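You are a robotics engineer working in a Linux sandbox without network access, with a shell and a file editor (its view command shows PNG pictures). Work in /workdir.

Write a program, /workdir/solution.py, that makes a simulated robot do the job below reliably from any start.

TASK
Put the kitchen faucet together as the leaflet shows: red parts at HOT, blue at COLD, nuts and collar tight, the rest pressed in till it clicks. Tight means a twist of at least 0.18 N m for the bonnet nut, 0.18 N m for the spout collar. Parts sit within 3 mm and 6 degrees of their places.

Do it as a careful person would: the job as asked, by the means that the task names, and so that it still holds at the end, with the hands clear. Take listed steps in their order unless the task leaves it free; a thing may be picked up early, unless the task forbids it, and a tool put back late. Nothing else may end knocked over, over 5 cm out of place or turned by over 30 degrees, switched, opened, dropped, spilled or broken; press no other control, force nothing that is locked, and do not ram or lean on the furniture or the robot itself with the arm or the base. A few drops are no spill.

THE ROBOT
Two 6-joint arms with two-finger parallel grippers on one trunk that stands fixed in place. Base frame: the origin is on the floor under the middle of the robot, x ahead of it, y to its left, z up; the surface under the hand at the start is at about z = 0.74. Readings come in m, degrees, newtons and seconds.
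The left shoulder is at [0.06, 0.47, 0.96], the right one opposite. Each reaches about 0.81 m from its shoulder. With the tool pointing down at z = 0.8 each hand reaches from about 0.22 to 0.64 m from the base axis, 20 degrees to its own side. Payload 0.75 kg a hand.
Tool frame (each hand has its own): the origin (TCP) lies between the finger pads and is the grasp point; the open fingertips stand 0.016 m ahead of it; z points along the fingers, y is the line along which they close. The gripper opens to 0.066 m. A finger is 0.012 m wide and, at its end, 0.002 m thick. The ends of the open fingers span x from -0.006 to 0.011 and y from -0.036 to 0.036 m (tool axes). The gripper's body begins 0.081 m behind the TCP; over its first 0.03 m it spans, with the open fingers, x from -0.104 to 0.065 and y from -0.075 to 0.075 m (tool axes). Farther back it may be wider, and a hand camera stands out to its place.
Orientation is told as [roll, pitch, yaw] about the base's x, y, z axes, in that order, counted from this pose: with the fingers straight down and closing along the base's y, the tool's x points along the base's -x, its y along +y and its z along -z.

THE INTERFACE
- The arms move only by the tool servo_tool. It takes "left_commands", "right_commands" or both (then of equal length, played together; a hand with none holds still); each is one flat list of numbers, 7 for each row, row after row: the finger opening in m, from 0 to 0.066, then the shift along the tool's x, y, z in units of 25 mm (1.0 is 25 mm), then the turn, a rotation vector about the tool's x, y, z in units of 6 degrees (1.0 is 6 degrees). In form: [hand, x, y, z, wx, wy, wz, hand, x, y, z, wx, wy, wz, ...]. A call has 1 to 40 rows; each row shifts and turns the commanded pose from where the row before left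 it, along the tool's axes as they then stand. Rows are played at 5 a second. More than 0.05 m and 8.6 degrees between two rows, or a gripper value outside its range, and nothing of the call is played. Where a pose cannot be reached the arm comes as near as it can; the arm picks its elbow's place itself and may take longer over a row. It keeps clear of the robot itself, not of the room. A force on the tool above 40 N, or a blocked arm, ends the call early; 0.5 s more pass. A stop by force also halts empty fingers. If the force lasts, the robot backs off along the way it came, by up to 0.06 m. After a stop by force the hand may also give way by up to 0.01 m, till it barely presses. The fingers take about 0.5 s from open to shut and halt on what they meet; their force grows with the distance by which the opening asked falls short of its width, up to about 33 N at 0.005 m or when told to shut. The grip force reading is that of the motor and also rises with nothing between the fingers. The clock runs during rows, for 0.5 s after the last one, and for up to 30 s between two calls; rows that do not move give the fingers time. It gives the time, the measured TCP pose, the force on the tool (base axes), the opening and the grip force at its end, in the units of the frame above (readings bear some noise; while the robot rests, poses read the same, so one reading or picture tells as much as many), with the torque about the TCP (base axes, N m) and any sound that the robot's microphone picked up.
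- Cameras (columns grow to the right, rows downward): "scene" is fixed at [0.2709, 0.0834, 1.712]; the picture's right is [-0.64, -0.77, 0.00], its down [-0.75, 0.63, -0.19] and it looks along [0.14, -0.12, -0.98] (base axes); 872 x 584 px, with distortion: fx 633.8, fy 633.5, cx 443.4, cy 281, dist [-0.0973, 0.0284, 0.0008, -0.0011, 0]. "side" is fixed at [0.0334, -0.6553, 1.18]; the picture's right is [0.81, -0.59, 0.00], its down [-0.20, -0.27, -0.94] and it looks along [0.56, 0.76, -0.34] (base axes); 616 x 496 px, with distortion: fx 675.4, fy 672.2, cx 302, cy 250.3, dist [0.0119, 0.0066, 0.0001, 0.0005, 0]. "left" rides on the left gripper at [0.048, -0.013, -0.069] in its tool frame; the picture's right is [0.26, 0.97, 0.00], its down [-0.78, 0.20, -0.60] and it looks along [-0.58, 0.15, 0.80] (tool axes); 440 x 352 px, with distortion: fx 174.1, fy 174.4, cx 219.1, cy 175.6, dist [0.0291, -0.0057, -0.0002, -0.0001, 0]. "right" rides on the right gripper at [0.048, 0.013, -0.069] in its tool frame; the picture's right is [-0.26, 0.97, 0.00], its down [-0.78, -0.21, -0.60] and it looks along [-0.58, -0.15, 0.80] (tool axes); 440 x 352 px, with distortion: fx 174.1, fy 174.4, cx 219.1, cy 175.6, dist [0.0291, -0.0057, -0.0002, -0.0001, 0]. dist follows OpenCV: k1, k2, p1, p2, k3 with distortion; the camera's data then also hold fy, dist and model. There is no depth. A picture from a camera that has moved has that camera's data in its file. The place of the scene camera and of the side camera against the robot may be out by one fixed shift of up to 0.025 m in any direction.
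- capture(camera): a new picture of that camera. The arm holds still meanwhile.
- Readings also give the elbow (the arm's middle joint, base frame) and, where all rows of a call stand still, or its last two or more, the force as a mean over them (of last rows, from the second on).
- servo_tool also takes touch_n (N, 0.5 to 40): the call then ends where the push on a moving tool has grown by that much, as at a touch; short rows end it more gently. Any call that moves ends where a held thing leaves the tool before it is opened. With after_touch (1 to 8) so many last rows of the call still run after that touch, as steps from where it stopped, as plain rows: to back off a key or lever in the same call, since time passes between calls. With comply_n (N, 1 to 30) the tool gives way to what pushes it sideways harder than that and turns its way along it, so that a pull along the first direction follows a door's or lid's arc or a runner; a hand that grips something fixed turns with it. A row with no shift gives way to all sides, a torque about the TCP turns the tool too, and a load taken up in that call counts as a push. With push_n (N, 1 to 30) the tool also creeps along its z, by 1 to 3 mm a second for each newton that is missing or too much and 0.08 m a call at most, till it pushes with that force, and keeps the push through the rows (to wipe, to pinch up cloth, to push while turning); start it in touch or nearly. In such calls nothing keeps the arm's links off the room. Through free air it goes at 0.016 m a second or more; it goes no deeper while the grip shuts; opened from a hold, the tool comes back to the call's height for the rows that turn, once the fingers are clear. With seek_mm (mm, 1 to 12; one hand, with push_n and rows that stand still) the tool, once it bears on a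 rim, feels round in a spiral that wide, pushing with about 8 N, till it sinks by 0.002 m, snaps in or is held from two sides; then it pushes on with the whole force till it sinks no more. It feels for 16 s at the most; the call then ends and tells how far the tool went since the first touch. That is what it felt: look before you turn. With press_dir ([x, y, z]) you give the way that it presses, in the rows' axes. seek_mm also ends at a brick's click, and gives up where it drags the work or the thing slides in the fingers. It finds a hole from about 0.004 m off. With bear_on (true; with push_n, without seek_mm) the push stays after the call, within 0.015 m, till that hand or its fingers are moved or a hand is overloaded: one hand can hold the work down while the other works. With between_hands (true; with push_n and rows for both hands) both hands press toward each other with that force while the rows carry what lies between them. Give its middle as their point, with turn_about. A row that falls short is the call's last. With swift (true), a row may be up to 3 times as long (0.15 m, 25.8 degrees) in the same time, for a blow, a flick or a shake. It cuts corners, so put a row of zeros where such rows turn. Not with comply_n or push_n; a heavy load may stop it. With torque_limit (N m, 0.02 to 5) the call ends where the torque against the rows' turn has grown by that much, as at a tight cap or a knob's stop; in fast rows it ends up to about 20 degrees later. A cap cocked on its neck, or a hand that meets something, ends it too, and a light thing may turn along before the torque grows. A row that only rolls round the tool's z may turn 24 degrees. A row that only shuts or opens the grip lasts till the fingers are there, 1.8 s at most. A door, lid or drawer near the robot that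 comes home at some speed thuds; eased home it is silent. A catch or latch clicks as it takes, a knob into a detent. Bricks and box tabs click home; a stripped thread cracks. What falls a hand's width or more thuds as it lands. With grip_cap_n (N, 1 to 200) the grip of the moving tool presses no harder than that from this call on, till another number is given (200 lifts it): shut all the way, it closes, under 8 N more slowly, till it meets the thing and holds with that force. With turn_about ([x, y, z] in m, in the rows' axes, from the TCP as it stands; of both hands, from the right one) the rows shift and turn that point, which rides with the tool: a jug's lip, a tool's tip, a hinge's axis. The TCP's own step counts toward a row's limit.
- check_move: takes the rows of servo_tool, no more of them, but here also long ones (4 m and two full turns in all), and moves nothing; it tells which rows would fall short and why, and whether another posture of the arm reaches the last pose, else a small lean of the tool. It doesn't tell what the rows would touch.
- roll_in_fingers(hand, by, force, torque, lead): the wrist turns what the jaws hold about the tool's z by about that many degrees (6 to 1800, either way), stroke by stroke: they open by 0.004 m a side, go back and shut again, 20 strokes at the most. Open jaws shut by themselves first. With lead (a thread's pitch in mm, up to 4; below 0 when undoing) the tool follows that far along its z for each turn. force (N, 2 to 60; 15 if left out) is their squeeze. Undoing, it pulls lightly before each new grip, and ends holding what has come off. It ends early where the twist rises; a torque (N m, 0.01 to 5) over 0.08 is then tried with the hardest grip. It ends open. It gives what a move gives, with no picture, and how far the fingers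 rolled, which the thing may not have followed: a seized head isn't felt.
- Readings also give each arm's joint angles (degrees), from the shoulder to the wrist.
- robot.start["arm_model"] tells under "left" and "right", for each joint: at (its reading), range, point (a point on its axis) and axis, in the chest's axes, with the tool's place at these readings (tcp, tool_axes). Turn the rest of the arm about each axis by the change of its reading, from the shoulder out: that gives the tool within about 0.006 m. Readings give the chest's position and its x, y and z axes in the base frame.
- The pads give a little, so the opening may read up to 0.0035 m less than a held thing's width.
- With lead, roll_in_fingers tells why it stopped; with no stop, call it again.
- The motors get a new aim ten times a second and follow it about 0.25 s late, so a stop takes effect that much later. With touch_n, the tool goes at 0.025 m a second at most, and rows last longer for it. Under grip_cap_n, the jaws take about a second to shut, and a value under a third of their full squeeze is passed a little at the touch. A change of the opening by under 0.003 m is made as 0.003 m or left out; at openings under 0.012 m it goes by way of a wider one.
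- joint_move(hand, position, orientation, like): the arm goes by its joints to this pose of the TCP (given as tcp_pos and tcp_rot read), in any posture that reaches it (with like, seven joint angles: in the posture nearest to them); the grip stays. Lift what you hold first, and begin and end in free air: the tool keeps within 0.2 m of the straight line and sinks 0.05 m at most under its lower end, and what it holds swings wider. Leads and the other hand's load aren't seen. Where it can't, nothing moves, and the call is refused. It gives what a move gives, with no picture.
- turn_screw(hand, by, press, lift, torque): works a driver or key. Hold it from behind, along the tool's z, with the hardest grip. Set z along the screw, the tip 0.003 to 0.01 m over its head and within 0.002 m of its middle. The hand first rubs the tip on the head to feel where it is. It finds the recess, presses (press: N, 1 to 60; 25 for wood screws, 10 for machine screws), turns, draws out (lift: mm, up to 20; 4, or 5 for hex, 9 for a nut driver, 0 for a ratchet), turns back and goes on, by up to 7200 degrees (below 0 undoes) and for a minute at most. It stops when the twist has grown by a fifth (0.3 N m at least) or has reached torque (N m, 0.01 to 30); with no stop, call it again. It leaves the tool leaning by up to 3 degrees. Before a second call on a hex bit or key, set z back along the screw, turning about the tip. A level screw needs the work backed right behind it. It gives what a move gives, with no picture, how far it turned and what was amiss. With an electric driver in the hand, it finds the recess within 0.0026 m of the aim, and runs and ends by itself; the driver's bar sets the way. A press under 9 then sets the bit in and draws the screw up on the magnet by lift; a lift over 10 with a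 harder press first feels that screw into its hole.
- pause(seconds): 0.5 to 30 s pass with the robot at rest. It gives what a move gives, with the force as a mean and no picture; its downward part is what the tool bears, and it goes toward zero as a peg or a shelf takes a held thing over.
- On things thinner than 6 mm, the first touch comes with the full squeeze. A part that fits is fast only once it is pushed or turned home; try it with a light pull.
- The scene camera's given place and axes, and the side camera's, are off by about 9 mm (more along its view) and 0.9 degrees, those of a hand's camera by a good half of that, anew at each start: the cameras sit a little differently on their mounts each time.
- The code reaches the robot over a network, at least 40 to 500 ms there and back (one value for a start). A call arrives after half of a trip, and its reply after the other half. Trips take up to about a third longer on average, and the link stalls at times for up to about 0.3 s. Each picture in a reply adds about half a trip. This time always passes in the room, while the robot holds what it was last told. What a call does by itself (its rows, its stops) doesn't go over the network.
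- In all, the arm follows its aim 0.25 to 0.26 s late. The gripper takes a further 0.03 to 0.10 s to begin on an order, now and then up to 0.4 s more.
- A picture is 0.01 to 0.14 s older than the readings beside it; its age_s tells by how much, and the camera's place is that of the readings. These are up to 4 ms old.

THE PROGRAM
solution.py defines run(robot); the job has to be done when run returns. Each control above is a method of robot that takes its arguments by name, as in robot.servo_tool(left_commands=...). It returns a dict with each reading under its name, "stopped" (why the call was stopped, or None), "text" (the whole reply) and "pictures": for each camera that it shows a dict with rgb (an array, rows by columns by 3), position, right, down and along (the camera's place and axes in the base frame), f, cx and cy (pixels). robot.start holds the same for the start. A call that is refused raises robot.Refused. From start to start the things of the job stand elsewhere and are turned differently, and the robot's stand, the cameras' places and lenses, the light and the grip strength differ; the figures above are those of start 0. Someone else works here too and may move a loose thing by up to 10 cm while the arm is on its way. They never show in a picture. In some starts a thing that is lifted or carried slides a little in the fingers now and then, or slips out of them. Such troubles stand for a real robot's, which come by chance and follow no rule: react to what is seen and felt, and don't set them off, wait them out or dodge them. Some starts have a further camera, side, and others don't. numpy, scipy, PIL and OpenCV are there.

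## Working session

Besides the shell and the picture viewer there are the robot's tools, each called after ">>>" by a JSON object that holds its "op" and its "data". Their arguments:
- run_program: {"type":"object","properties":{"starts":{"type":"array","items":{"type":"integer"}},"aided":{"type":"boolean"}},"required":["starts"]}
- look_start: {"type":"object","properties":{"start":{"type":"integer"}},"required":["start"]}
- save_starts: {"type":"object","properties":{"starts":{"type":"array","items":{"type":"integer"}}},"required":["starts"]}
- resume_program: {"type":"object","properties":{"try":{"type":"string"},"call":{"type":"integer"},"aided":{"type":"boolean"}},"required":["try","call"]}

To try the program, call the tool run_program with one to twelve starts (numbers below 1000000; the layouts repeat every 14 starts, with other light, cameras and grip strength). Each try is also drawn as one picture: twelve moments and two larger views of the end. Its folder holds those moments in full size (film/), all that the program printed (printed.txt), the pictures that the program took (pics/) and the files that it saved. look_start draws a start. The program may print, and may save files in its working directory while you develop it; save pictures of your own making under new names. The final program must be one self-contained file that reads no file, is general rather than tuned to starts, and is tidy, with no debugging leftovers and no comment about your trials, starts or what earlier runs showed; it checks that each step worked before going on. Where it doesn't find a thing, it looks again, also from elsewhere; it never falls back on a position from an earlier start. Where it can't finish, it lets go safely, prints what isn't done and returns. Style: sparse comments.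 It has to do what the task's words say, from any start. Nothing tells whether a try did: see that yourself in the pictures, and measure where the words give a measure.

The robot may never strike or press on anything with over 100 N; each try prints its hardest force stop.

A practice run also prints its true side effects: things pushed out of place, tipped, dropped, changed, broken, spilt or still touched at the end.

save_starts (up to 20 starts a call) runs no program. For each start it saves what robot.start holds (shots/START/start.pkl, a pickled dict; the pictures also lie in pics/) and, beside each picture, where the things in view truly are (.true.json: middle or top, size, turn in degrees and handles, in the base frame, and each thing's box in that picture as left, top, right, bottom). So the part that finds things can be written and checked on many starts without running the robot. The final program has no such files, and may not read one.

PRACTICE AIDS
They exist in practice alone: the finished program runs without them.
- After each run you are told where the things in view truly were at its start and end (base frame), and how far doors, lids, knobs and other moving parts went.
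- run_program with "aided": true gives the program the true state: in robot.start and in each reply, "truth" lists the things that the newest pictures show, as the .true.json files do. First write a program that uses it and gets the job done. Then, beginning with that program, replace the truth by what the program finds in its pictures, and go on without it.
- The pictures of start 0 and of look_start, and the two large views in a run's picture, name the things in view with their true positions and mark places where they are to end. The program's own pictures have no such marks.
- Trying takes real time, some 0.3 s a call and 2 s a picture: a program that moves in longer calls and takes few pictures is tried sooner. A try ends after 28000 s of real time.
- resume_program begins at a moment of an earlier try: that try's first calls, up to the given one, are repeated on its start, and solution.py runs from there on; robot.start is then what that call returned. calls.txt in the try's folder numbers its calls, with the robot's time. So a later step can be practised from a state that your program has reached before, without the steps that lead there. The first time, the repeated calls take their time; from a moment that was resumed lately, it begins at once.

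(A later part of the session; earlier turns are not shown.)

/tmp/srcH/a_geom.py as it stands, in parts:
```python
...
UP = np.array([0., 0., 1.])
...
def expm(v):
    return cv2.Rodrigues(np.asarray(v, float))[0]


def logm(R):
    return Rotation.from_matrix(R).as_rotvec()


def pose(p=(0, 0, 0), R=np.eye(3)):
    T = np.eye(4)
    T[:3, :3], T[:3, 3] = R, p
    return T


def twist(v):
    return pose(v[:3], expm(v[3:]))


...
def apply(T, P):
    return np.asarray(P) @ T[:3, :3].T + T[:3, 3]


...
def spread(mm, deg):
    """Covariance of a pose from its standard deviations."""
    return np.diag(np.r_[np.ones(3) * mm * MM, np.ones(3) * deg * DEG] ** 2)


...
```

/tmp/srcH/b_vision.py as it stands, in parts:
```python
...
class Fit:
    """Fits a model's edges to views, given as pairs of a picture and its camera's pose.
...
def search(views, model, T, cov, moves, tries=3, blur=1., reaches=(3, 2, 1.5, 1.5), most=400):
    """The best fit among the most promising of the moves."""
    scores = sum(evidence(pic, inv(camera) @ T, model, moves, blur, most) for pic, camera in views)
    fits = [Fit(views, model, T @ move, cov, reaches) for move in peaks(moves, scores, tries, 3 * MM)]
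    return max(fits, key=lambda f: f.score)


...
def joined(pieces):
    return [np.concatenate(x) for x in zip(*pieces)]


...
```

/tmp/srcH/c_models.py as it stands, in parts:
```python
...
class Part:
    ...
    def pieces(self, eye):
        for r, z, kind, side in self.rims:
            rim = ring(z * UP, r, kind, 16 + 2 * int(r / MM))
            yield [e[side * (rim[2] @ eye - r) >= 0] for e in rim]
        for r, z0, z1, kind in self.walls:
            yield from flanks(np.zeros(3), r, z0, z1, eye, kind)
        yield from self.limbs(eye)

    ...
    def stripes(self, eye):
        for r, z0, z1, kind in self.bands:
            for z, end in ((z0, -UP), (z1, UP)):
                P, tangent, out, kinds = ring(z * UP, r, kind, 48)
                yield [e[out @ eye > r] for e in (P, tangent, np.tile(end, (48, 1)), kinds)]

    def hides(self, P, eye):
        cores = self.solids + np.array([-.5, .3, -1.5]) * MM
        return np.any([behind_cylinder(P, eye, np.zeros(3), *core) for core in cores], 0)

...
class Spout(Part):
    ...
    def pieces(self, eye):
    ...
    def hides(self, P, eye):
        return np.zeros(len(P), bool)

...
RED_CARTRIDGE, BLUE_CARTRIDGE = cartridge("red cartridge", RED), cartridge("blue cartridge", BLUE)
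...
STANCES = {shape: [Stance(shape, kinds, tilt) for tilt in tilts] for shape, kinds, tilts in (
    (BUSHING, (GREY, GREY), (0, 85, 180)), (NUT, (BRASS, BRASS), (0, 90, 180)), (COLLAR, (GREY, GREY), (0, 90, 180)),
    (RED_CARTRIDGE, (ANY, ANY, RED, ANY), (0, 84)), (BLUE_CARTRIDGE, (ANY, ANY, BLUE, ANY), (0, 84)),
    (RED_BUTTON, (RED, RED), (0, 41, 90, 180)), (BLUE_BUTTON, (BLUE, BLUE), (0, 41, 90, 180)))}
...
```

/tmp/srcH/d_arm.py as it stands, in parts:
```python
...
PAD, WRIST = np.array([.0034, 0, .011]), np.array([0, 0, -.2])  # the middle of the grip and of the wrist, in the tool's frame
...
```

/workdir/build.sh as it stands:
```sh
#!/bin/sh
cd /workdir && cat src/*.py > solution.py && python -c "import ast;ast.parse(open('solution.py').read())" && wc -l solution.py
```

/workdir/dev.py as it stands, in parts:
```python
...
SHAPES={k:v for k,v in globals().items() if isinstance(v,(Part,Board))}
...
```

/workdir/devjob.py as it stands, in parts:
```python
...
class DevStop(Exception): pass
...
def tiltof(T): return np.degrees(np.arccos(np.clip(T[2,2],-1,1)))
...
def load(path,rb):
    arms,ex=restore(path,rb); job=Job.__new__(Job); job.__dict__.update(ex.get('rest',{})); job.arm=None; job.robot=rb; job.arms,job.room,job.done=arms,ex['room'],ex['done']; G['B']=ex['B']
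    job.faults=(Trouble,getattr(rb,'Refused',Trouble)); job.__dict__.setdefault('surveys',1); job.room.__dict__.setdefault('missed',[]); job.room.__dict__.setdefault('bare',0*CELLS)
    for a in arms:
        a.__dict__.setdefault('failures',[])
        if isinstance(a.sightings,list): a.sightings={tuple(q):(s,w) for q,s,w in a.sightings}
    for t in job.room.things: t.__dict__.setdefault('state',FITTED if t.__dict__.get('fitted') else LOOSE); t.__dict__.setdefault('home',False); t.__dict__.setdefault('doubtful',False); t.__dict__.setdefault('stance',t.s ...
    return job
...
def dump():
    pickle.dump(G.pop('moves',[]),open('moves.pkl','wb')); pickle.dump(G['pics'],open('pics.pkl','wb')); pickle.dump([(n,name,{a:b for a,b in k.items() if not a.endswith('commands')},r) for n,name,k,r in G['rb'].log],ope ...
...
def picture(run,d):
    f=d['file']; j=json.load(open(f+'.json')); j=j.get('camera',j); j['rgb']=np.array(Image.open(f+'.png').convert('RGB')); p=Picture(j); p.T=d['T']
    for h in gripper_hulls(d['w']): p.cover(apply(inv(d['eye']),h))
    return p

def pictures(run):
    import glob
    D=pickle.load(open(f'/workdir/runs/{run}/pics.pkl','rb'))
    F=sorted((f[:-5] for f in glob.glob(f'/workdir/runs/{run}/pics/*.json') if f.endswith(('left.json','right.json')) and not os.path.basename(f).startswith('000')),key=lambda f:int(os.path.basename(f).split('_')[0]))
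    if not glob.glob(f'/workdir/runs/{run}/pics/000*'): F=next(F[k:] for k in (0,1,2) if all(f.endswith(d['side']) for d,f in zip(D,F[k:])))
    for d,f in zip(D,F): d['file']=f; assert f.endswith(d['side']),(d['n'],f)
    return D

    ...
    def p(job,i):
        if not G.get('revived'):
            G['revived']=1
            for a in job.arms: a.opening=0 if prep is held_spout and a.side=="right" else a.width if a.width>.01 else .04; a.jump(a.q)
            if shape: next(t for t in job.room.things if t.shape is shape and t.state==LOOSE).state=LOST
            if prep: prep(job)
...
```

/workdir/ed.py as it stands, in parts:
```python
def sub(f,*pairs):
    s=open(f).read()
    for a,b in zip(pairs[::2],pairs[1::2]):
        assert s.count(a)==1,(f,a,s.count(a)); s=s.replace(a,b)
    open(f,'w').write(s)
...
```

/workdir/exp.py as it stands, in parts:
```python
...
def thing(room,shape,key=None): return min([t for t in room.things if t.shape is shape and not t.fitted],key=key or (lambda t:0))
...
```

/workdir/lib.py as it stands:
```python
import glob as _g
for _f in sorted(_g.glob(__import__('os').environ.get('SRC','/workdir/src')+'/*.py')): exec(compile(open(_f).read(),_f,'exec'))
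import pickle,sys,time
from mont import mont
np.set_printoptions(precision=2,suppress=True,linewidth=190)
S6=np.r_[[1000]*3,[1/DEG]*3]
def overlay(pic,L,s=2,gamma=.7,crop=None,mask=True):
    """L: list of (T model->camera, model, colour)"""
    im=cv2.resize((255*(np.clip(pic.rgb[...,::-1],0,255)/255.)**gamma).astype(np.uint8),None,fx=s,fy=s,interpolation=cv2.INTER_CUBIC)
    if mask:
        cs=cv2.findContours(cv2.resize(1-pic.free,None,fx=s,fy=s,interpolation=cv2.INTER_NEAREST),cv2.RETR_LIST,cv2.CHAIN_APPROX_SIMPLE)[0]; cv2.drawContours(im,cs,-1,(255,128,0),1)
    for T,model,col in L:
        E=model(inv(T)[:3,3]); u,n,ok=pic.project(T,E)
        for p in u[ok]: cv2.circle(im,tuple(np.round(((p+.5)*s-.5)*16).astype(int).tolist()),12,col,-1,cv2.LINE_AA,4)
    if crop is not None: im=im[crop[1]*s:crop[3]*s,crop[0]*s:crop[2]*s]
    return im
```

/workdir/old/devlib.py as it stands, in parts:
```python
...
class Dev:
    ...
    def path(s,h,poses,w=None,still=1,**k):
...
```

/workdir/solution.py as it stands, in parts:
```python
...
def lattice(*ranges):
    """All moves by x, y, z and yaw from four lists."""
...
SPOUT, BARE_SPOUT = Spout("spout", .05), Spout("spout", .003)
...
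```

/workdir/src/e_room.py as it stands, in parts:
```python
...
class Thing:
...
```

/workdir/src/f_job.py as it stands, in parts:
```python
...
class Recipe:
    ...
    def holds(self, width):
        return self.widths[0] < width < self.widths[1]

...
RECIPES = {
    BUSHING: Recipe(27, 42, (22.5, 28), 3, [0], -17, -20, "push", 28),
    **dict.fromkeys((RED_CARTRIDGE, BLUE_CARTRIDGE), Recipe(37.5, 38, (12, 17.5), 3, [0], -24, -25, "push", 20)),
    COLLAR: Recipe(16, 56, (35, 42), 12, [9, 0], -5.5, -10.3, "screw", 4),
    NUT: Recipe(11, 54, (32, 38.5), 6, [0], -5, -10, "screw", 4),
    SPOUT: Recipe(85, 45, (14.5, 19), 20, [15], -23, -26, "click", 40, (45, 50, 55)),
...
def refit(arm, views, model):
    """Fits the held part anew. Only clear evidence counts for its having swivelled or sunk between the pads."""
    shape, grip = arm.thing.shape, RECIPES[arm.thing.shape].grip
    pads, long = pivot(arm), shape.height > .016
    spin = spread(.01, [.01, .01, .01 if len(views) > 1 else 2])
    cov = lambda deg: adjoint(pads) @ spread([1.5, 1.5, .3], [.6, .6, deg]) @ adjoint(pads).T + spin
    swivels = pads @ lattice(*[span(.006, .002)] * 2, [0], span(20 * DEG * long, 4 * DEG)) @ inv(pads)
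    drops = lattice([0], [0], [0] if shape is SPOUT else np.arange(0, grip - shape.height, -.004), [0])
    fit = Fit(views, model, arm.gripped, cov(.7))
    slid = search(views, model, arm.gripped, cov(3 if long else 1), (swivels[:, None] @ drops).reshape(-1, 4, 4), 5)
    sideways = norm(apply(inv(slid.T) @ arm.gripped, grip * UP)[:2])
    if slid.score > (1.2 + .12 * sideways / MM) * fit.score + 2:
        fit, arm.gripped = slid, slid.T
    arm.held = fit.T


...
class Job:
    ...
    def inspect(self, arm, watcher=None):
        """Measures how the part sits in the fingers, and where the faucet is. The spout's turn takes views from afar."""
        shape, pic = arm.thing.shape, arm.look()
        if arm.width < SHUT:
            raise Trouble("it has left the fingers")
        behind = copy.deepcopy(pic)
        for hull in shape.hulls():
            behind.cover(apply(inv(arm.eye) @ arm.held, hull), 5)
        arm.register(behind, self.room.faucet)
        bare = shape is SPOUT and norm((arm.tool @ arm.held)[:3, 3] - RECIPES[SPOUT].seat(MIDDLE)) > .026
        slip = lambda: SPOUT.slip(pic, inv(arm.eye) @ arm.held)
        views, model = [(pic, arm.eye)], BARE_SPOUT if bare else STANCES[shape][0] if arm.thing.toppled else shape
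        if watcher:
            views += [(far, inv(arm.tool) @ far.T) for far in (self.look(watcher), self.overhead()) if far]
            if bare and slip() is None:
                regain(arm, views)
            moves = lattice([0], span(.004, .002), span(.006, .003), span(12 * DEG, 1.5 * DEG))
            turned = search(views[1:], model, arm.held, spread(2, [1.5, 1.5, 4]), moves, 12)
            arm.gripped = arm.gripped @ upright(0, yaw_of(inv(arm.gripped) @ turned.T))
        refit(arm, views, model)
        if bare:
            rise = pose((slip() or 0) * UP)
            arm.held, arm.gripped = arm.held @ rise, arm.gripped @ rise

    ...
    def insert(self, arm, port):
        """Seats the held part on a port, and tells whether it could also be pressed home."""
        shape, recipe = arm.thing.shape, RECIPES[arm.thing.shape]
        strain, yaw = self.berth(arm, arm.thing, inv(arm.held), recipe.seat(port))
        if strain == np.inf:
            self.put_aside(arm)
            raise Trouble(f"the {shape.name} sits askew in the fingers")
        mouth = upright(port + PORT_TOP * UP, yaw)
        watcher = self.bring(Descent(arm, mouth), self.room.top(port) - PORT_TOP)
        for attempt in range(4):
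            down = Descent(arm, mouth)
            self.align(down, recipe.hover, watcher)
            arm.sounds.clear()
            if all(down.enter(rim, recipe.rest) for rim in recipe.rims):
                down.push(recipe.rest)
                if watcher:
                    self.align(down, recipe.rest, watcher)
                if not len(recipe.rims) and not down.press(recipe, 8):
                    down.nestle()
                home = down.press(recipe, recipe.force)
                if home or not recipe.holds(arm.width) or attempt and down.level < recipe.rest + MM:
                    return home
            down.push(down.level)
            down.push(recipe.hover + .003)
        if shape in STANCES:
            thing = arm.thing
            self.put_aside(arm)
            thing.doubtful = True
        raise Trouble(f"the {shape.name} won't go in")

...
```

View /workdir/v/a.png

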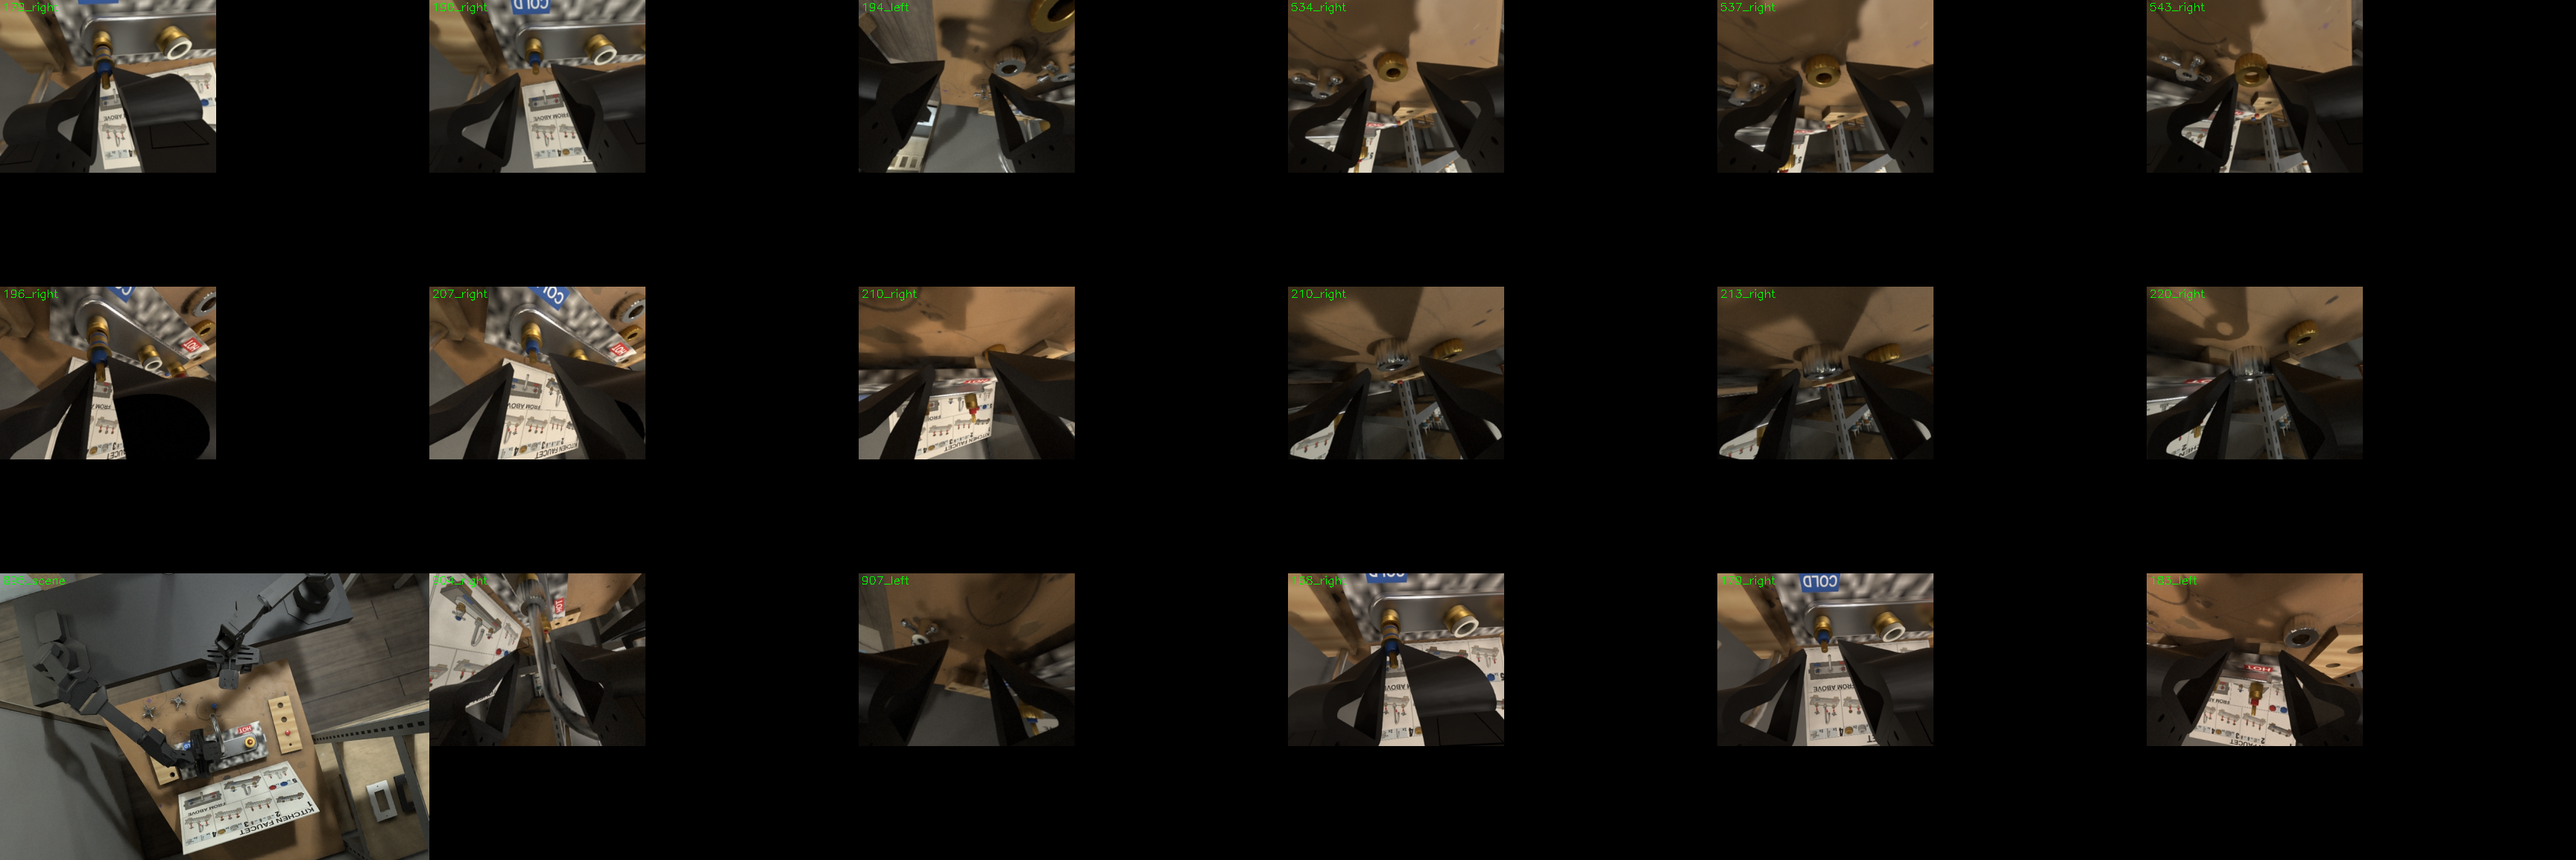

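```bash
cd /workdir && cat ed.py; grep -ln "^def refit" src/*; cat > t143.py <<'E'
from devjob import *
import types
eye,H,bel=pickle.load(open('H351.pkl','rb')); shape=RED_CARTRIDGE
pic=picture(None,dict(file='runs/069_start351/pics/172_left',T=np.eye(4),w=.0145,eye=eye))
rnd=np.random.default_rng(0); bad=0; N=60; out=[]
for k in range(N):
    pads=inv(H) @ pose(PAD, expm([np.pi / 2, 0, 0]))
    g=H@pads@twist(rnd.normal(size=6)*[1.5,1.5,.4,.7,.7,2.5]/S6)@inv(pads)
    arm=types.SimpleNamespace(thing=Thing(shape,np.eye(4)),gripped=g,held=g,eye=eye,width=.0145)
    refit(arm,[(pic,eye)],shape); d=(inv(H)@arm.held)[:3,3]*1000; out.append(d)
out=np.array(out); print('false slides',(abs(out[:,2])>8).sum(),'of',N,'foot error xy: median',np.median(norm(out[:,:2],axis=1)).round(1),'max',norm(out[:,:2],axis=1).max().round(1),'z min',out[:,2].min().round(1))
E
python t143.py; grep -h "inspect-SLID" runs/0[3-7]*/out.txt | sed 's/  */ /g; s/reg[^q]*q/q/' | awk '{for(i=1;i<=NF;i++) if($i=="w") w=$(i+1)} w<16.5' | cut -c1-170
```

```text
def sub(f,*pairs):
    s=open(f).read()
    for a,b in zip(pairs[::2],pairs[1::2]):
        assert s.count(a)==1,(f,a,s.count(a)); s=s.replace(a,b)
    open(f,'w').write(s)
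def between(f,a,b,new):
    s=open(f).read(); assert s.count(a)==1,(a,s.count(a)); i=s.index(a); j=s.index(b,i+1) if b else len(s); open(f,'w').write(s[:i]+new+s[j:])
src/f_job.py
false slides 0 of 60 foot error xy: median 1.3 max 5.8 z min -1.7
123 t237 inspect-SLID q 0.84 s 75 d [2.5 0.3 15.2 -0.3 0.3 0.1] w 7.0 foot[-24.4 141.8 -67.3] tilt[0.2 -0.4] | true-est [-0.3 0.0 0.3] yaw 16 tilt 1
145 t276 inspect-SLID q 0.61 s 56 d [-0.5 0.0 -2.7 -0.1 0.6 0.0] w 14.3 foot[-159.3 177.9 -51.3] tilt[0.7 -0.6] | true-est [-0.5 -1.0 0.3] yaw 0 tilt 0
145 t319 inspect-SLID q 0.66 s 75 d [1.2 -0.3 3.3 0.1 1.4 -0.2] w 14.3 foot[-2.0 -1.3 15.1] tilt[1.5 -0.4] | true-est [0.3 -0.1 -0.1] yaw -89 tilt 1
148 t270 inspect-SLID q 0.71 s 70 d [-1.9 -0.0 0.2 -0.1 2.0 -0.0] w 14.5 foot[-221.3 50.5 -55.2] tilt[0.9 2.0] | true-est [0.9 -0.4 -0.8] yaw -46 tilt 1
153 t348 inspect-SLID q 0.67 s 57 d [-1.6 0.3 -1.3 0.1 -4.9 -0.2] w 14.4 foot[-122.8 -8.5 -55.6] tilt[-2.3 -4.1] | true-est [-0.7 -2.0 -1.4] yaw -16 tilt 2
83 t184 inspect-SLID q 0.47 s 34 d [1.2 -0.2 -0.3 -0.5 -18.3 -0.0] w 14.6 foot[7.1 -4.7 18.0] tilt[-12.7 12.0] | true-est [-6.6 7.0 -3.0] yaw -14 tilt 2
162 t358 inspect-SLID q 0.51 s 42 d [-0.9 -0.1 -0.5 -0.2 17.0 -0.0] w 14.6 foot[-223.5 -41.4 -64.4] tilt[8.0 -14.5] | true-est [5.0 -7.4 -5.6] yaw -30 tilt 19
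125 t248 inspect-SLID q 0.72 s 62 d [2.8 -0.0 -1.2 0.0 -20.5 -0.0] w 14.3 foot[-108.6 -16.0 -63.9] tilt[-10.1 17.3] | true-est [-4.1 9.0 -4.1] yaw -45 tilt 1
128 t254 inspect-SLID q 0.60 s 55 d [-2.1 0.1 0.4 -0.1 16.6 0.0] w 14.3 foot[-223.3 -11.0 -66.8] tilt[8.2 -14.3] | true-est [4.6 -7.8 -6.2] yaw -46 tilt 21
91 t202 inspect-SLID q 0.53 s 57 d [-1.9 0.2 0.3 -0.1 3.0 0.1] w 14.8 foot[-92.9 144.9 -52.4] tilt[3.1 -1.4] | true-est [2.2 -0.4 0.4] yaw 0 tilt 1
88 t186 inspect-SLID q 0.70 s 74 d [1.0 0.1 3.2 0.1 0.6 -0.1] w 14.5 foot[-1.4 1.7 11.6] tilt[0.7 -0.7] | true-est [0.6 -0.3 -0.6] yaw 1 tilt 0
117 t227 inspect-SLID q 0.78 s 60 d [-2.9 -0.0 21.4 0.0 3.5 -0.0] w 6.9 foot[-55.8 135.6 -73.9] tilt[2.8 -2.2] | true-est [-0.3 -0.3 1.9] yaw 10 tilt 3
140 t287 inspect-SLID q 0.71 s 73 d [-2.5 -0.1 1.6 0.0 2.3 -0.1] w 14.4 foot[-127.1 -7.8 -57.9] tilt[1.2 2.1] | true-est [0.5 0.2 0.9] yaw -15 tilt 1
140 t281 inspect-SLID q 0.62 s 68 d [1.6 0.1 2.7 0.1 1.1 0.1] w 14.5 foot[-132.5 -6.6 -70.4] tilt[1.1 -1.2] | true-est [0.7 -1.2 -1.6] yaw -15 tilt 1
161 t440 inspect-SLID q 0.47 s 41 d [0.9 0.2 -3.0 -0.1 -8.0 0.0] w 14.5 foot[-207.8 0.8 -55.4] tilt[-2.8 8.2] | true-est [-1.4 4.6 -0.6] yaw 148 tilt 1
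168 t450 inspect-SLID q 0.52 s 51 d [-1.1 0.1 2.6 0.3 10.4 0.0] w 14.5 foot[-3.7 3.4 0.6] tilt[7.5 -6.9] | true-est [3.3 -3.1 -2.6] yaw 177 tilt 9
485 t1455 inspect-SLID q 0.62 s 59 d [0.5 -0.1 23.0 0.1 -14.4 0.0] w 6.9 foot[-146.0 -3.5 -89.8] tilt[-7.0 12.2] | true-est [-5.4 10.2 6.8] yaw -29 tilt 1
316 t787 inspect-SLID q 0.50 s 141 d [1.9 0.3 1.0 -0.1 -1.1 -0.4] w 14.6 foot[-126.1 20.5 -49.3] tilt[-33.4 46.1] | true centre [-141.5 144.9 790.0] tilt 83
403 t1006 inspect-SLID q 0.53 s 53 d [-0.6 0.1 0.5 -0.2 -2.5 0.1] w 14.6 foot[-215.6 -5.3 -57.7] tilt[-1.5 1.6] | true-est [-0.9 1.6 0.7] yaw 160 tilt 1
488 t1519 inspect-SLID q 0.53 s 33 d [3.7 -0.1 10.9 -0.2 -16.6 -0.0] w 7.0 foot[-177.3 17.9 -76.0] tilt[-8.3 14.0] | true-est [-3.7 6.2 -4.0] yaw -29 tilt 2
526 t1579 inspect-SLID q 0.71 s 74 d [8.4 -0.1 9.3 0.1 0.0 -0.1] w 6.9 foot[-128.0 49.7 -60.3] tilt[-0.0 -0.7] | true-est [0.1 -0.9 0.3] yaw -31 tilt 0
397 t1087 inspect-SLID q 0.62 s 87 d [-5.3 0.0 -1.6 0.3 -3.3 0.3] w 14.7 foot[-229.5 -20.7 -58.9] tilt[-25.0 -51.2] | true centre [-241.6 54.9 781.0] tilt 85
152 t290 inspect-SLID q 0.68 s 69 d [0.7 -0.0 -1.8 0.4 -6.7 -0.2] w 14.6 foot[3.7 -2.2 17.6] tilt[-5.9 2.0] | true-est [-2.0 1.0 -2.6] yaw 266 tilt 1
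116 t235 inspect-SLID q 0.72 s 80 d [6.7 -0.1 20.0 -0.0 1.2 0.0] w 7.5 foot[-54.1 135.5 -72.6] tilt[1.3 -0.9] | true-est [-0.3 -0.0 1.6] yaw -1 tilt 1
389 t999 inspect-SLID q 0.70 s 55 d [2.2 0.1 17.1 -0.0 -13.0 0.0] w 7.0 foot[-51.1 129.9 -69.1] tilt[-10.0 7.8] | true-est [-6.9 4.5 1.1] yaw 7 tilt 0
309 t902 inspect-SLID q 0.25 s 68 d [3.7 -0.1 -1.7 -0.0 -1.9 -0.1] w 14.3 foot[-157.7 105.8 -55.6] tilt[56.9 -1.5] | true centre [-128.8 204.6 783.0] tilt 85
254 t605 inspect-SLID q 0.54 s 150 d [2.1 0.2 0.4 -0.0 0.1 -0.6] w 14.5 foot[-100.2 35.7 -46.6] tilt[-56.5 7.6] | true centre [-127.6 141.0 792.0] tilt 84
297 t944 inspect-SLID q 0.45 s 87 d [-0.9 0.3 1.2 -0.0 3.5 -0.1] w 14.5 foot[-234.0 -28.7 -59.3] tilt[27.9 49.1] | true centre [-219.4 97.8 783.0] tilt 79
```

```bash
cd /workdir && nproc && cat > t144.py <<'E'
from devjob import *
import glob,re,types
from multiprocessing import Pool
def cases():
    out=[]
    for r in sorted(glob.glob('runs/0[4-7]*/out.txt')):
        run=r.split('/')[1]
        if int(run[:3])<44 or not os.path.exists(f'runs/{run}/pics.pkl'): continue
        try: D=pictures(run)
        except Exception as e: continue
        L={int(l.split()[0]):l for l in open(r) if '  inspect' in l and l.split()[0].isdigit()}
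        for d in D:
            if d['tag']!='inspect' or 'CARTRIDGE' not in d['L'][0][0] or d['n'] not in L or 'file' not in d or d['held'] is None: continue
            m=re.search(r'true-est \[([^\]]*)\] yaw \S+ tilt (\d+)',L[d['n']])
            T=d['L'][0][1]
            if not m or int(m[2])>25: continue
            e=np.array(m[1].split(),float)/1000
            if norm(e)>.03: continue
            out.append(dict(run=run,d=d,T=T,true=T[:3,3]+e,tilt=int(m[2]),line=L[d['n']]))
    return out
class Striped:
    def __init__(s,shape,bands): s.shape,s.bands=shape,bands
    def __call__(s,eye):
        E=joined([*s.shape.pieces(eye),*list(s.shape.stripes(eye))[:s.bands]]); seen=~s.shape.hides(E[0],eye); return [e[seen] for e in E]
MODELS={'plain':lambda s:s,'rings':lambda s:Striped(s,4),'stance':lambda s:STANCES[s][0]}
def one(c):
    d=c['d']; shape=SHAPES[d['L'][0][0]]; pic=picture(None,d); res={}
    for k,m in MODELS.items():
        arm=types.SimpleNamespace(thing=Thing(shape,np.eye(4)),gripped=d['held'],held=d['held'],eye=d['eye'],width=d['w'])
        refit(arm,[(pic,d['eye'])],m(shape)); T=d['T']@inv(d['eye'])@arm.held
        mid=apply(T,.028*UP)
        res[k]=np.r_[(mid-c['true'])[:2]*1000,(T[2,3]-c['true'][2])*1000,tiltof(T),arm.gripped is not d['held'],np.degrees(logm((inv(d['held'])@arm.held)[:3,:3]))[:2]]
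    return res
if __name__=='__main__':
    C=cases(); print(len(C),'cases')
    with Pool(os.cpu_count()) as p: R=p.map(one,C,4)
    pickle.dump((C,R),open('t144.pkl','wb'))
    tt=np.array([c['tilt'] for c in C])
    for k in MODELS:
        A=np.array([r[k] for r in R]); xy=norm(A[:,:2],axis=1); dt=abs(A[:,3]-tt)
        print(k,'xy',np.percentile(xy,[50,90,99]).round(1),'z',np.percentile(A[:,2],[1,10,50,90,99]).round(1),'tilt err',np.percentile(dt,[50,90,99]).round(1),'>5deg',(dt>5).sum(),'>4mm z',(abs(A[:,2])>4).sum(),'slid',A[:,4].sum())
E
time python t144.py
```

```text
2
249 cases
plain xy [0.7 1.4 2.3] z [-2.  -0.6  0.4  1.1  3.2] tilt err [ 0.6  2.2 10.9] >5deg 6 >4mm z 3 slid 15.0
rings xy [0.7 1.4 2.6] z [-2.7 -0.6  0.4  1.2  3. ] tilt err [ 0.6  1.6 14.6] >5deg 5 >4mm z 1 slid 16.0
stance xy [0.8 1.5 2.5] z [-2.4 -1.1  0.2  1.5  3.6] tilt err [0.5 1.4 8. ] >5deg 3 >4mm z 2 slid 13.0
real	1m12.032s
user	2m13.107s
sys	0m5.696s
```

```bash
cd /workdir && cat > t145.py <<'E'
from t144 import *
C,R=pickle.load(open('t144.pkl','rb')); ims=[]
for c,r in zip(C,R):
    if any(abs(v[3]-c['tilt'])>4 or abs(v[2])>3.5 for v in r.values()):
        print(c['run'],c['d']['n'],f"w {c['d']['w']*1000:.1f} true tilt {c['tilt']} start tilt {tiltof(c['d']['T']@inv(c['d']['eye'])@c['d']['held']):.0f}",' | '.join(f"{k} {f1(v[:4])}{'S' if v[4] else ''}" for k,v in r.items()))
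# 351
eye,H,bel=pickle.load(open('H351.pkl','rb')); shape=RED_CARTRIDGE
for n in (166,172,178,183):
    pic=picture(None,dict(file=f'runs/069_start351/pics/{n}_left',T=np.eye(4),w=.0145,eye=eye))
    for k,m in MODELS.items():
        out=[]
        for T in (H,bel):
            f=Fit([(pic,eye)],m(shape),T,spread(1.5,2)); out.append(f'q {f.quality:.2f} s {f.support:.0f} score {f.score:.0f}')
        print(n,k,'true pose:',out[0],'| believed:',out[1])
E
python t145.py
```

```text
044_start113 128 w 14.3 true tilt 21 start tilt 0 plain [-0.6 0.8 6.2 16.7]S | rings [-1.1 1.6 2.2 18.3]S | stance [-0.6 1.0 4.9 20.1]S
044_start117 117 w 6.9 true tilt 3 start tilt 0 plain [1.6 -0.8 -1.9 3.5]S | rings [2.3 -1.3 -1.1 15.1]S | stance [1.9 -1.2 -0.2 15.1]S
052_start206 161 w 14.5 true tilt 1 start tilt 1 plain [0.0 -0.6 0.6 8.7]S | rings [-0.3 -0.1 -0.6 0.4] | stance [0.1 -0.6 -1.1 0.7]
052_start206 163 w 14.5 true tilt 9 start tilt 0 plain [0.6 -0.5 2.4 11.9]S | rings [0.4 -0.3 3.0 10.6]S | stance [0.0 -0.1 3.8 10.7]S
052_start206 168 w 14.5 true tilt 9 start tilt 0 plain [0.2 -0.2 4.7 0.1] | rings [0.1 -0.1 3.0 10.1]S | stance [-0.0 0.1 3.5 10.2]S
053_start220 485 w 6.9 true tilt 1 start tilt 0 plain [1.9 -4.1 -5.2 19.5]S | rings [1.5 -3.4 -3.6 19.7]S | stance [1.9 -4.3 -5.5 18.7]S
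053_start222 488 w 7.0 true tilt 2 start tilt 0 plain [0.4 -0.3 -2.1 0.3]S | rings [-0.0 0.5 3.2 18.9]S | stance [0.1 0.2 0.1 3.2]S
057_start303 156 w 14.6 true tilt 7 start tilt 0 plain [-0.7 -0.1 3.8 0.2] | rings [-0.5 -0.1 2.6 7.0]S | stance [-1.2 0.3 3.6 6.6]S
065_start341 389 w 7.0 true tilt 0 start tilt 0 plain [2.0 -0.7 -1.1 12.8]S | rings [2.9 -1.6 -4.6 14.7]S | stance [1.4 -0.3 -0.8 0.6]S
065_start343 311 w 14.3 true tilt 16 start tilt 1 plain [0.8 -1.0 2.5 1.5] | rings [0.8 -0.7 2.5 1.6] | stance [1.0 -0.6 2.3 1.6]
166 plain true pose: q 0.65 s 63 score 41 | believed: q 0.26 s 34 score 9
166 rings true pose: q 0.54 s 99 score 54 | believed: q 0.17 s 37 score 7
166 stance true pose: q 0.51 s 126 score 64 | believed: q 0.20 s 63 score 13
172 plain true pose: q 0.61 s 59 score 36 | believed: q 0.38 s 51 score 19
172 rings true pose: q 0.48 s 88 score 42 | believed: q 0.29 s 63 score 18
172 stance true pose: q 0.47 s 115 score 54 | believed: q 0.28 s 88 score 25
178 plain true pose: q 0.58 s 56 score 32 | believed: q 0.31 s 41 score 13
178 rings true pose: q 0.49 s 89 score 43 | believed: q 0.23 s 50 score 11
178 stance true pose: q 0.43 s 105 score 45 | believed: q 0.27 s 85 score 23
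183 plain true pose: q 0.60 s 58 score 35 | believed: q 0.31 s 41 score 13
183 rings true pose: q 0.55 s 100 score 54 | believed: q 0.19 s 42 score 8
183 stance true pose: q 0.52 s 129 score 68 | believed: q 0.26 s 81 score 21
```

```bash
cd /workdir && cp -r src src_try && python - <<'E'
from ed import sub
sub('src_try/f_job.py',
'''    shape, grip = arm.thing.shape, RECIPES[arm.thing.shape].grip
    pads, long''','''    shape, recipe = arm.thing.shape, RECIPES[arm.thing.shape]
    grip = recipe.grip
    pads, long''',
'''    drops = lattice([0], [0], [0] if shape is SPOUT else np.arange(0, grip - shape.height, -.004), [0])
''','''    top = min(z for z in shape.solids[:, 2] if z > grip) if recipe.holds(arm.width) else shape.height
    drops = lattice([0], [0], [0] if shape is SPOUT else np.arange(0, grip - top, -.004), [0])
''')
E
sed -n 506,520p solution.py
cat > t146.py <<'E'
from t144 import *
def trial(a):
    i,(file,w,eye,H,shape)=a; shape=SHAPES[shape]; pic=picture(None,dict(file=file,T=np.eye(4),w=w,eye=eye)); rnd=np.random.default_rng(i)
    pads=inv(H) @ pose(PAD, expm([np.pi / 2, 0, 0])); g=H@pads@twist(rnd.normal(size=6)*[2.5,2.5,.6,1,1,3]/S6)@inv(pads); res=[]
    for k in ('plain','stance'):
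        arm=types.SimpleNamespace(thing=Thing(shape,np.eye(4)),gripped=g,held=g,eye=eye,width=w)
        refit(arm,[(pic,eye)],MODELS[k](shape)); E=inv(H)@arm.held; res.append([norm(E[:2,3])*1000,E[2,3]*1000,tiltof(E)])
    return res
if __name__=='__main__':
    C,R=pickle.load(open('t144.pkl','rb')); eye,H,bel=pickle.load(open('H351.pkl','rb'))
    A=[(c['d']['file'],c['d']['w'],c['d']['eye'],inv(c['d']['T']@inv(c['d']['eye']))@c['T'],c['d']['L'][0][0]) for c in C if c['tilt']<3 and tiltof(c['T'])<3 and c['d']['w']>.012 and norm(c['T'][:3,3]-c['true'])<.003]
    B=[('runs/069_start351/pics/172_left',.0145,eye,H,'RED_CARTRIDGE')]*100
    for name,S in (('aided',A),('351',B)):
        with Pool(2) as p: X=np.array(p.map(trial,list(enumerate(S)),4))
        for j,k in enumerate(('plain','stance')):
            x=X[:,j]; print(name,len(S),k,'foot xy',np.percentile(x[:,0],[50,90,99]).round(1),'>4mm:',(x[:,0]>4).sum(),'|z|>8:',(abs(x[:,1])>8).sum(),'zmin',x[:,1].min().round(1),'tilt>6:',(x[:,2]>6).sum())
E
echo current; python t146.py; echo limited drops; SRC=/workdir/src_try python t146.py
```

```text
class Spout(Part):
    """The gooseneck, with its outlet toward -x."""

    period, tube, seal, bend, shoulder, outlet = 2 * np.pi, .0089, .0203, .055, .1515, np.array([-.11, 0, 0])

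    def __init__(self, name, lowest):
        a = np.linspace(0, np.pi, 50)[:, None]
        rise = np.arange(lowest, self.shoulder, .003)[:, None]
        self.line = np.r_[rise * UP, self.bend * (np.cos(a) - 1) * [1, 0, 0] + (self.shoulder + self.bend * np.sin(a)) * UP,
                          self.outlet + np.arange(.148, .131, -.003)[:, None] * UP]
        super().__init__(name, [(8.9, 0, 217)], [])

    def pieces(self, eye):
        along = np.gradient(self.line, axis=0)
        along /= norm(along, axis=1)[:, None]
current
aided 215 plain foot xy [1.3 4.3 7.6] >4mm: 26 |z|>8: 2 zmin -8.3 tilt>6: 28
aided 215 stance foot xy [0.9 2.  3.1] >4mm: 0 |z|>8: 0 zmin -5.9 tilt>6: 1
351 100 plain foot xy [1.5 4.4 5.7] >4mm: 13 |z|>8: 3 zmin -21.9 tilt>6: 6
351 100 stance foot xy [1.  1.6 2.8] >4mm: 1 |z|>8: 0 zmin -3.2 tilt>6: 0
limited drops
aided 215 plain foot xy [ 1.3  4.4 11.8] >4mm: 25 |z|>8: 1 zmin -4.8 tilt>6: 35
aided 215 stance foot xy [0.9 2.  3.7] >4mm: 2 |z|>8: 0 zmin -5.1 tilt>6: 2
351 100 plain foot xy [1.4 4.3 5.9] >4mm: 13 |z|>8: 2 zmin -4.1 tilt>6: 11
351 100 stance foot xy [1.  1.6 3.5] >4mm: 1 |z|>8: 0 zmin -4.8 tilt>6: 0
```

```bash
cd /workdir && rm -rf src_try && sed -e "s/'CARTRIDGE' not in d\['L'\]\[0\]\[0\]/KEY not in d['L'][0][0]/; s/^def cases/KEY=sys.argv[1]\ndef cases/; s/,'rings':lambda s:Striped(s,4)//; s/.028\*UP/shape.height\/2*UP/; s/t144.pkl/t147.pkl/; s/C=cases();/C=cases()[::int(sys.argv[2])];/" t144.py > t147.py && for k in "BUSHING 1" "NUT 2" "COLLAR 1" "BUTTON 2"; do echo == $k; python t147.py $k; done
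```

```text
== BUSHING 1
93 cases
plain xy [1.  2.3 3.4] z [-2.3 -1.3 -0.3  0.8  5.1] tilt err [0.6 1.6 2.4] >5deg 0 >4mm z 2 slid 13.0
stance xy [0.8 1.9 2.9] z [-0.9 -0.5  0.4  1.1  5.1] tilt err [0.6 0.9 2.1] >5deg 0 >4mm z 2 slid 12.0
== NUT 2
71 cases
plain xy [0.7 1.2 1.5] z [-0.7 -0.5  0.3  1.2  1.7] tilt err [0.3 0.7 1.1] >5deg 0 >4mm z 0 slid 1.0
stance xy [0.7 1.8 2.9] z [-1.8 -0.8 -0.1  0.8  1.3] tilt err [0.5 3.3 5.1] >5deg 1 >4mm z 0 slid 13.0
== COLLAR 1
89 cases
plain xy [1.4 2.8 4.5] z [-0.9 -0.1  0.8  2.4  4.3] tilt err [0.4 1.3 2.5] >5deg 0 >4mm z 3 slid 9.0
stance xy [1.1 2.7 4.2] z [-1.9 -0.4  0.7  1.7  3. ] tilt err [0.6 3.3 3.9] >5deg 1 >4mm z 1 slid 25.0
== BUTTON 2
110 cases
plain xy [1.1 2.1 2.6] z [-2.2 -0.6  0.5  1.5  3.2] tilt err [0.4 1.  4.7] >5deg 0 >4mm z 0 slid 3.0
stance xy [1.  1.9 2.3] z [-2.  -0.5  0.4  1.5  2.9] tilt err [0.4 1.  4.7] >5deg 0 >4mm z 0 slid 4.0
```

```bash
cd /workdir && python - <<'E'
from ed import sub
sub('src/f_job.py',
'''        views, model = [(pic, arm.eye)], BARE_SPOUT if bare else STANCES[shape][0] if arm.thing.toppled else shape
''','''        whole = arm.thing.toppled or shape.bands  # without its O-rings, a cartridge is easily mixed up with the port below
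        views, model = [(pic, arm.eye)], BARE_SPOUT if bare else STANCES[shape][0] if whole else shape
''')
E
./build.sh && python -m py_compile solution.py && awk 'length>130' solution.py | wc -l && diff old/solution_069.py solution.py; cp solution.py old/solution_071.py && rm -rf old/src_071 && cp -r src old/src_071; grep -n "open(\|pickle\|imwrite\|truth\|time\.\|import " solution.py
```

```text
2091 solution.py
0
1645c1645,1646
<         views, model = [(pic, arm.eye)], BARE_SPOUT if bare else STANCES[shape][0] if arm.thing.toppled else shape
---
>         whole = arm.thing.toppled or shape.bands  # without its O-rings, a cartridge is easily mixed up with the port below
>         views, model = [(pic, arm.eye)], BARE_SPOUT if bare else STANCES[shape][0] if whole else shape
7:import contextlib
8:import copy
9:import itertools
11:import cv2
12:import numpy as np
13:from numpy.linalg import inv, norm, solve
14:from scipy.ndimage import gaussian_filter, median_filter
15:from scipy.sparse.csgraph import dijkstra
16:from scipy.spatial.transform import Rotation
```

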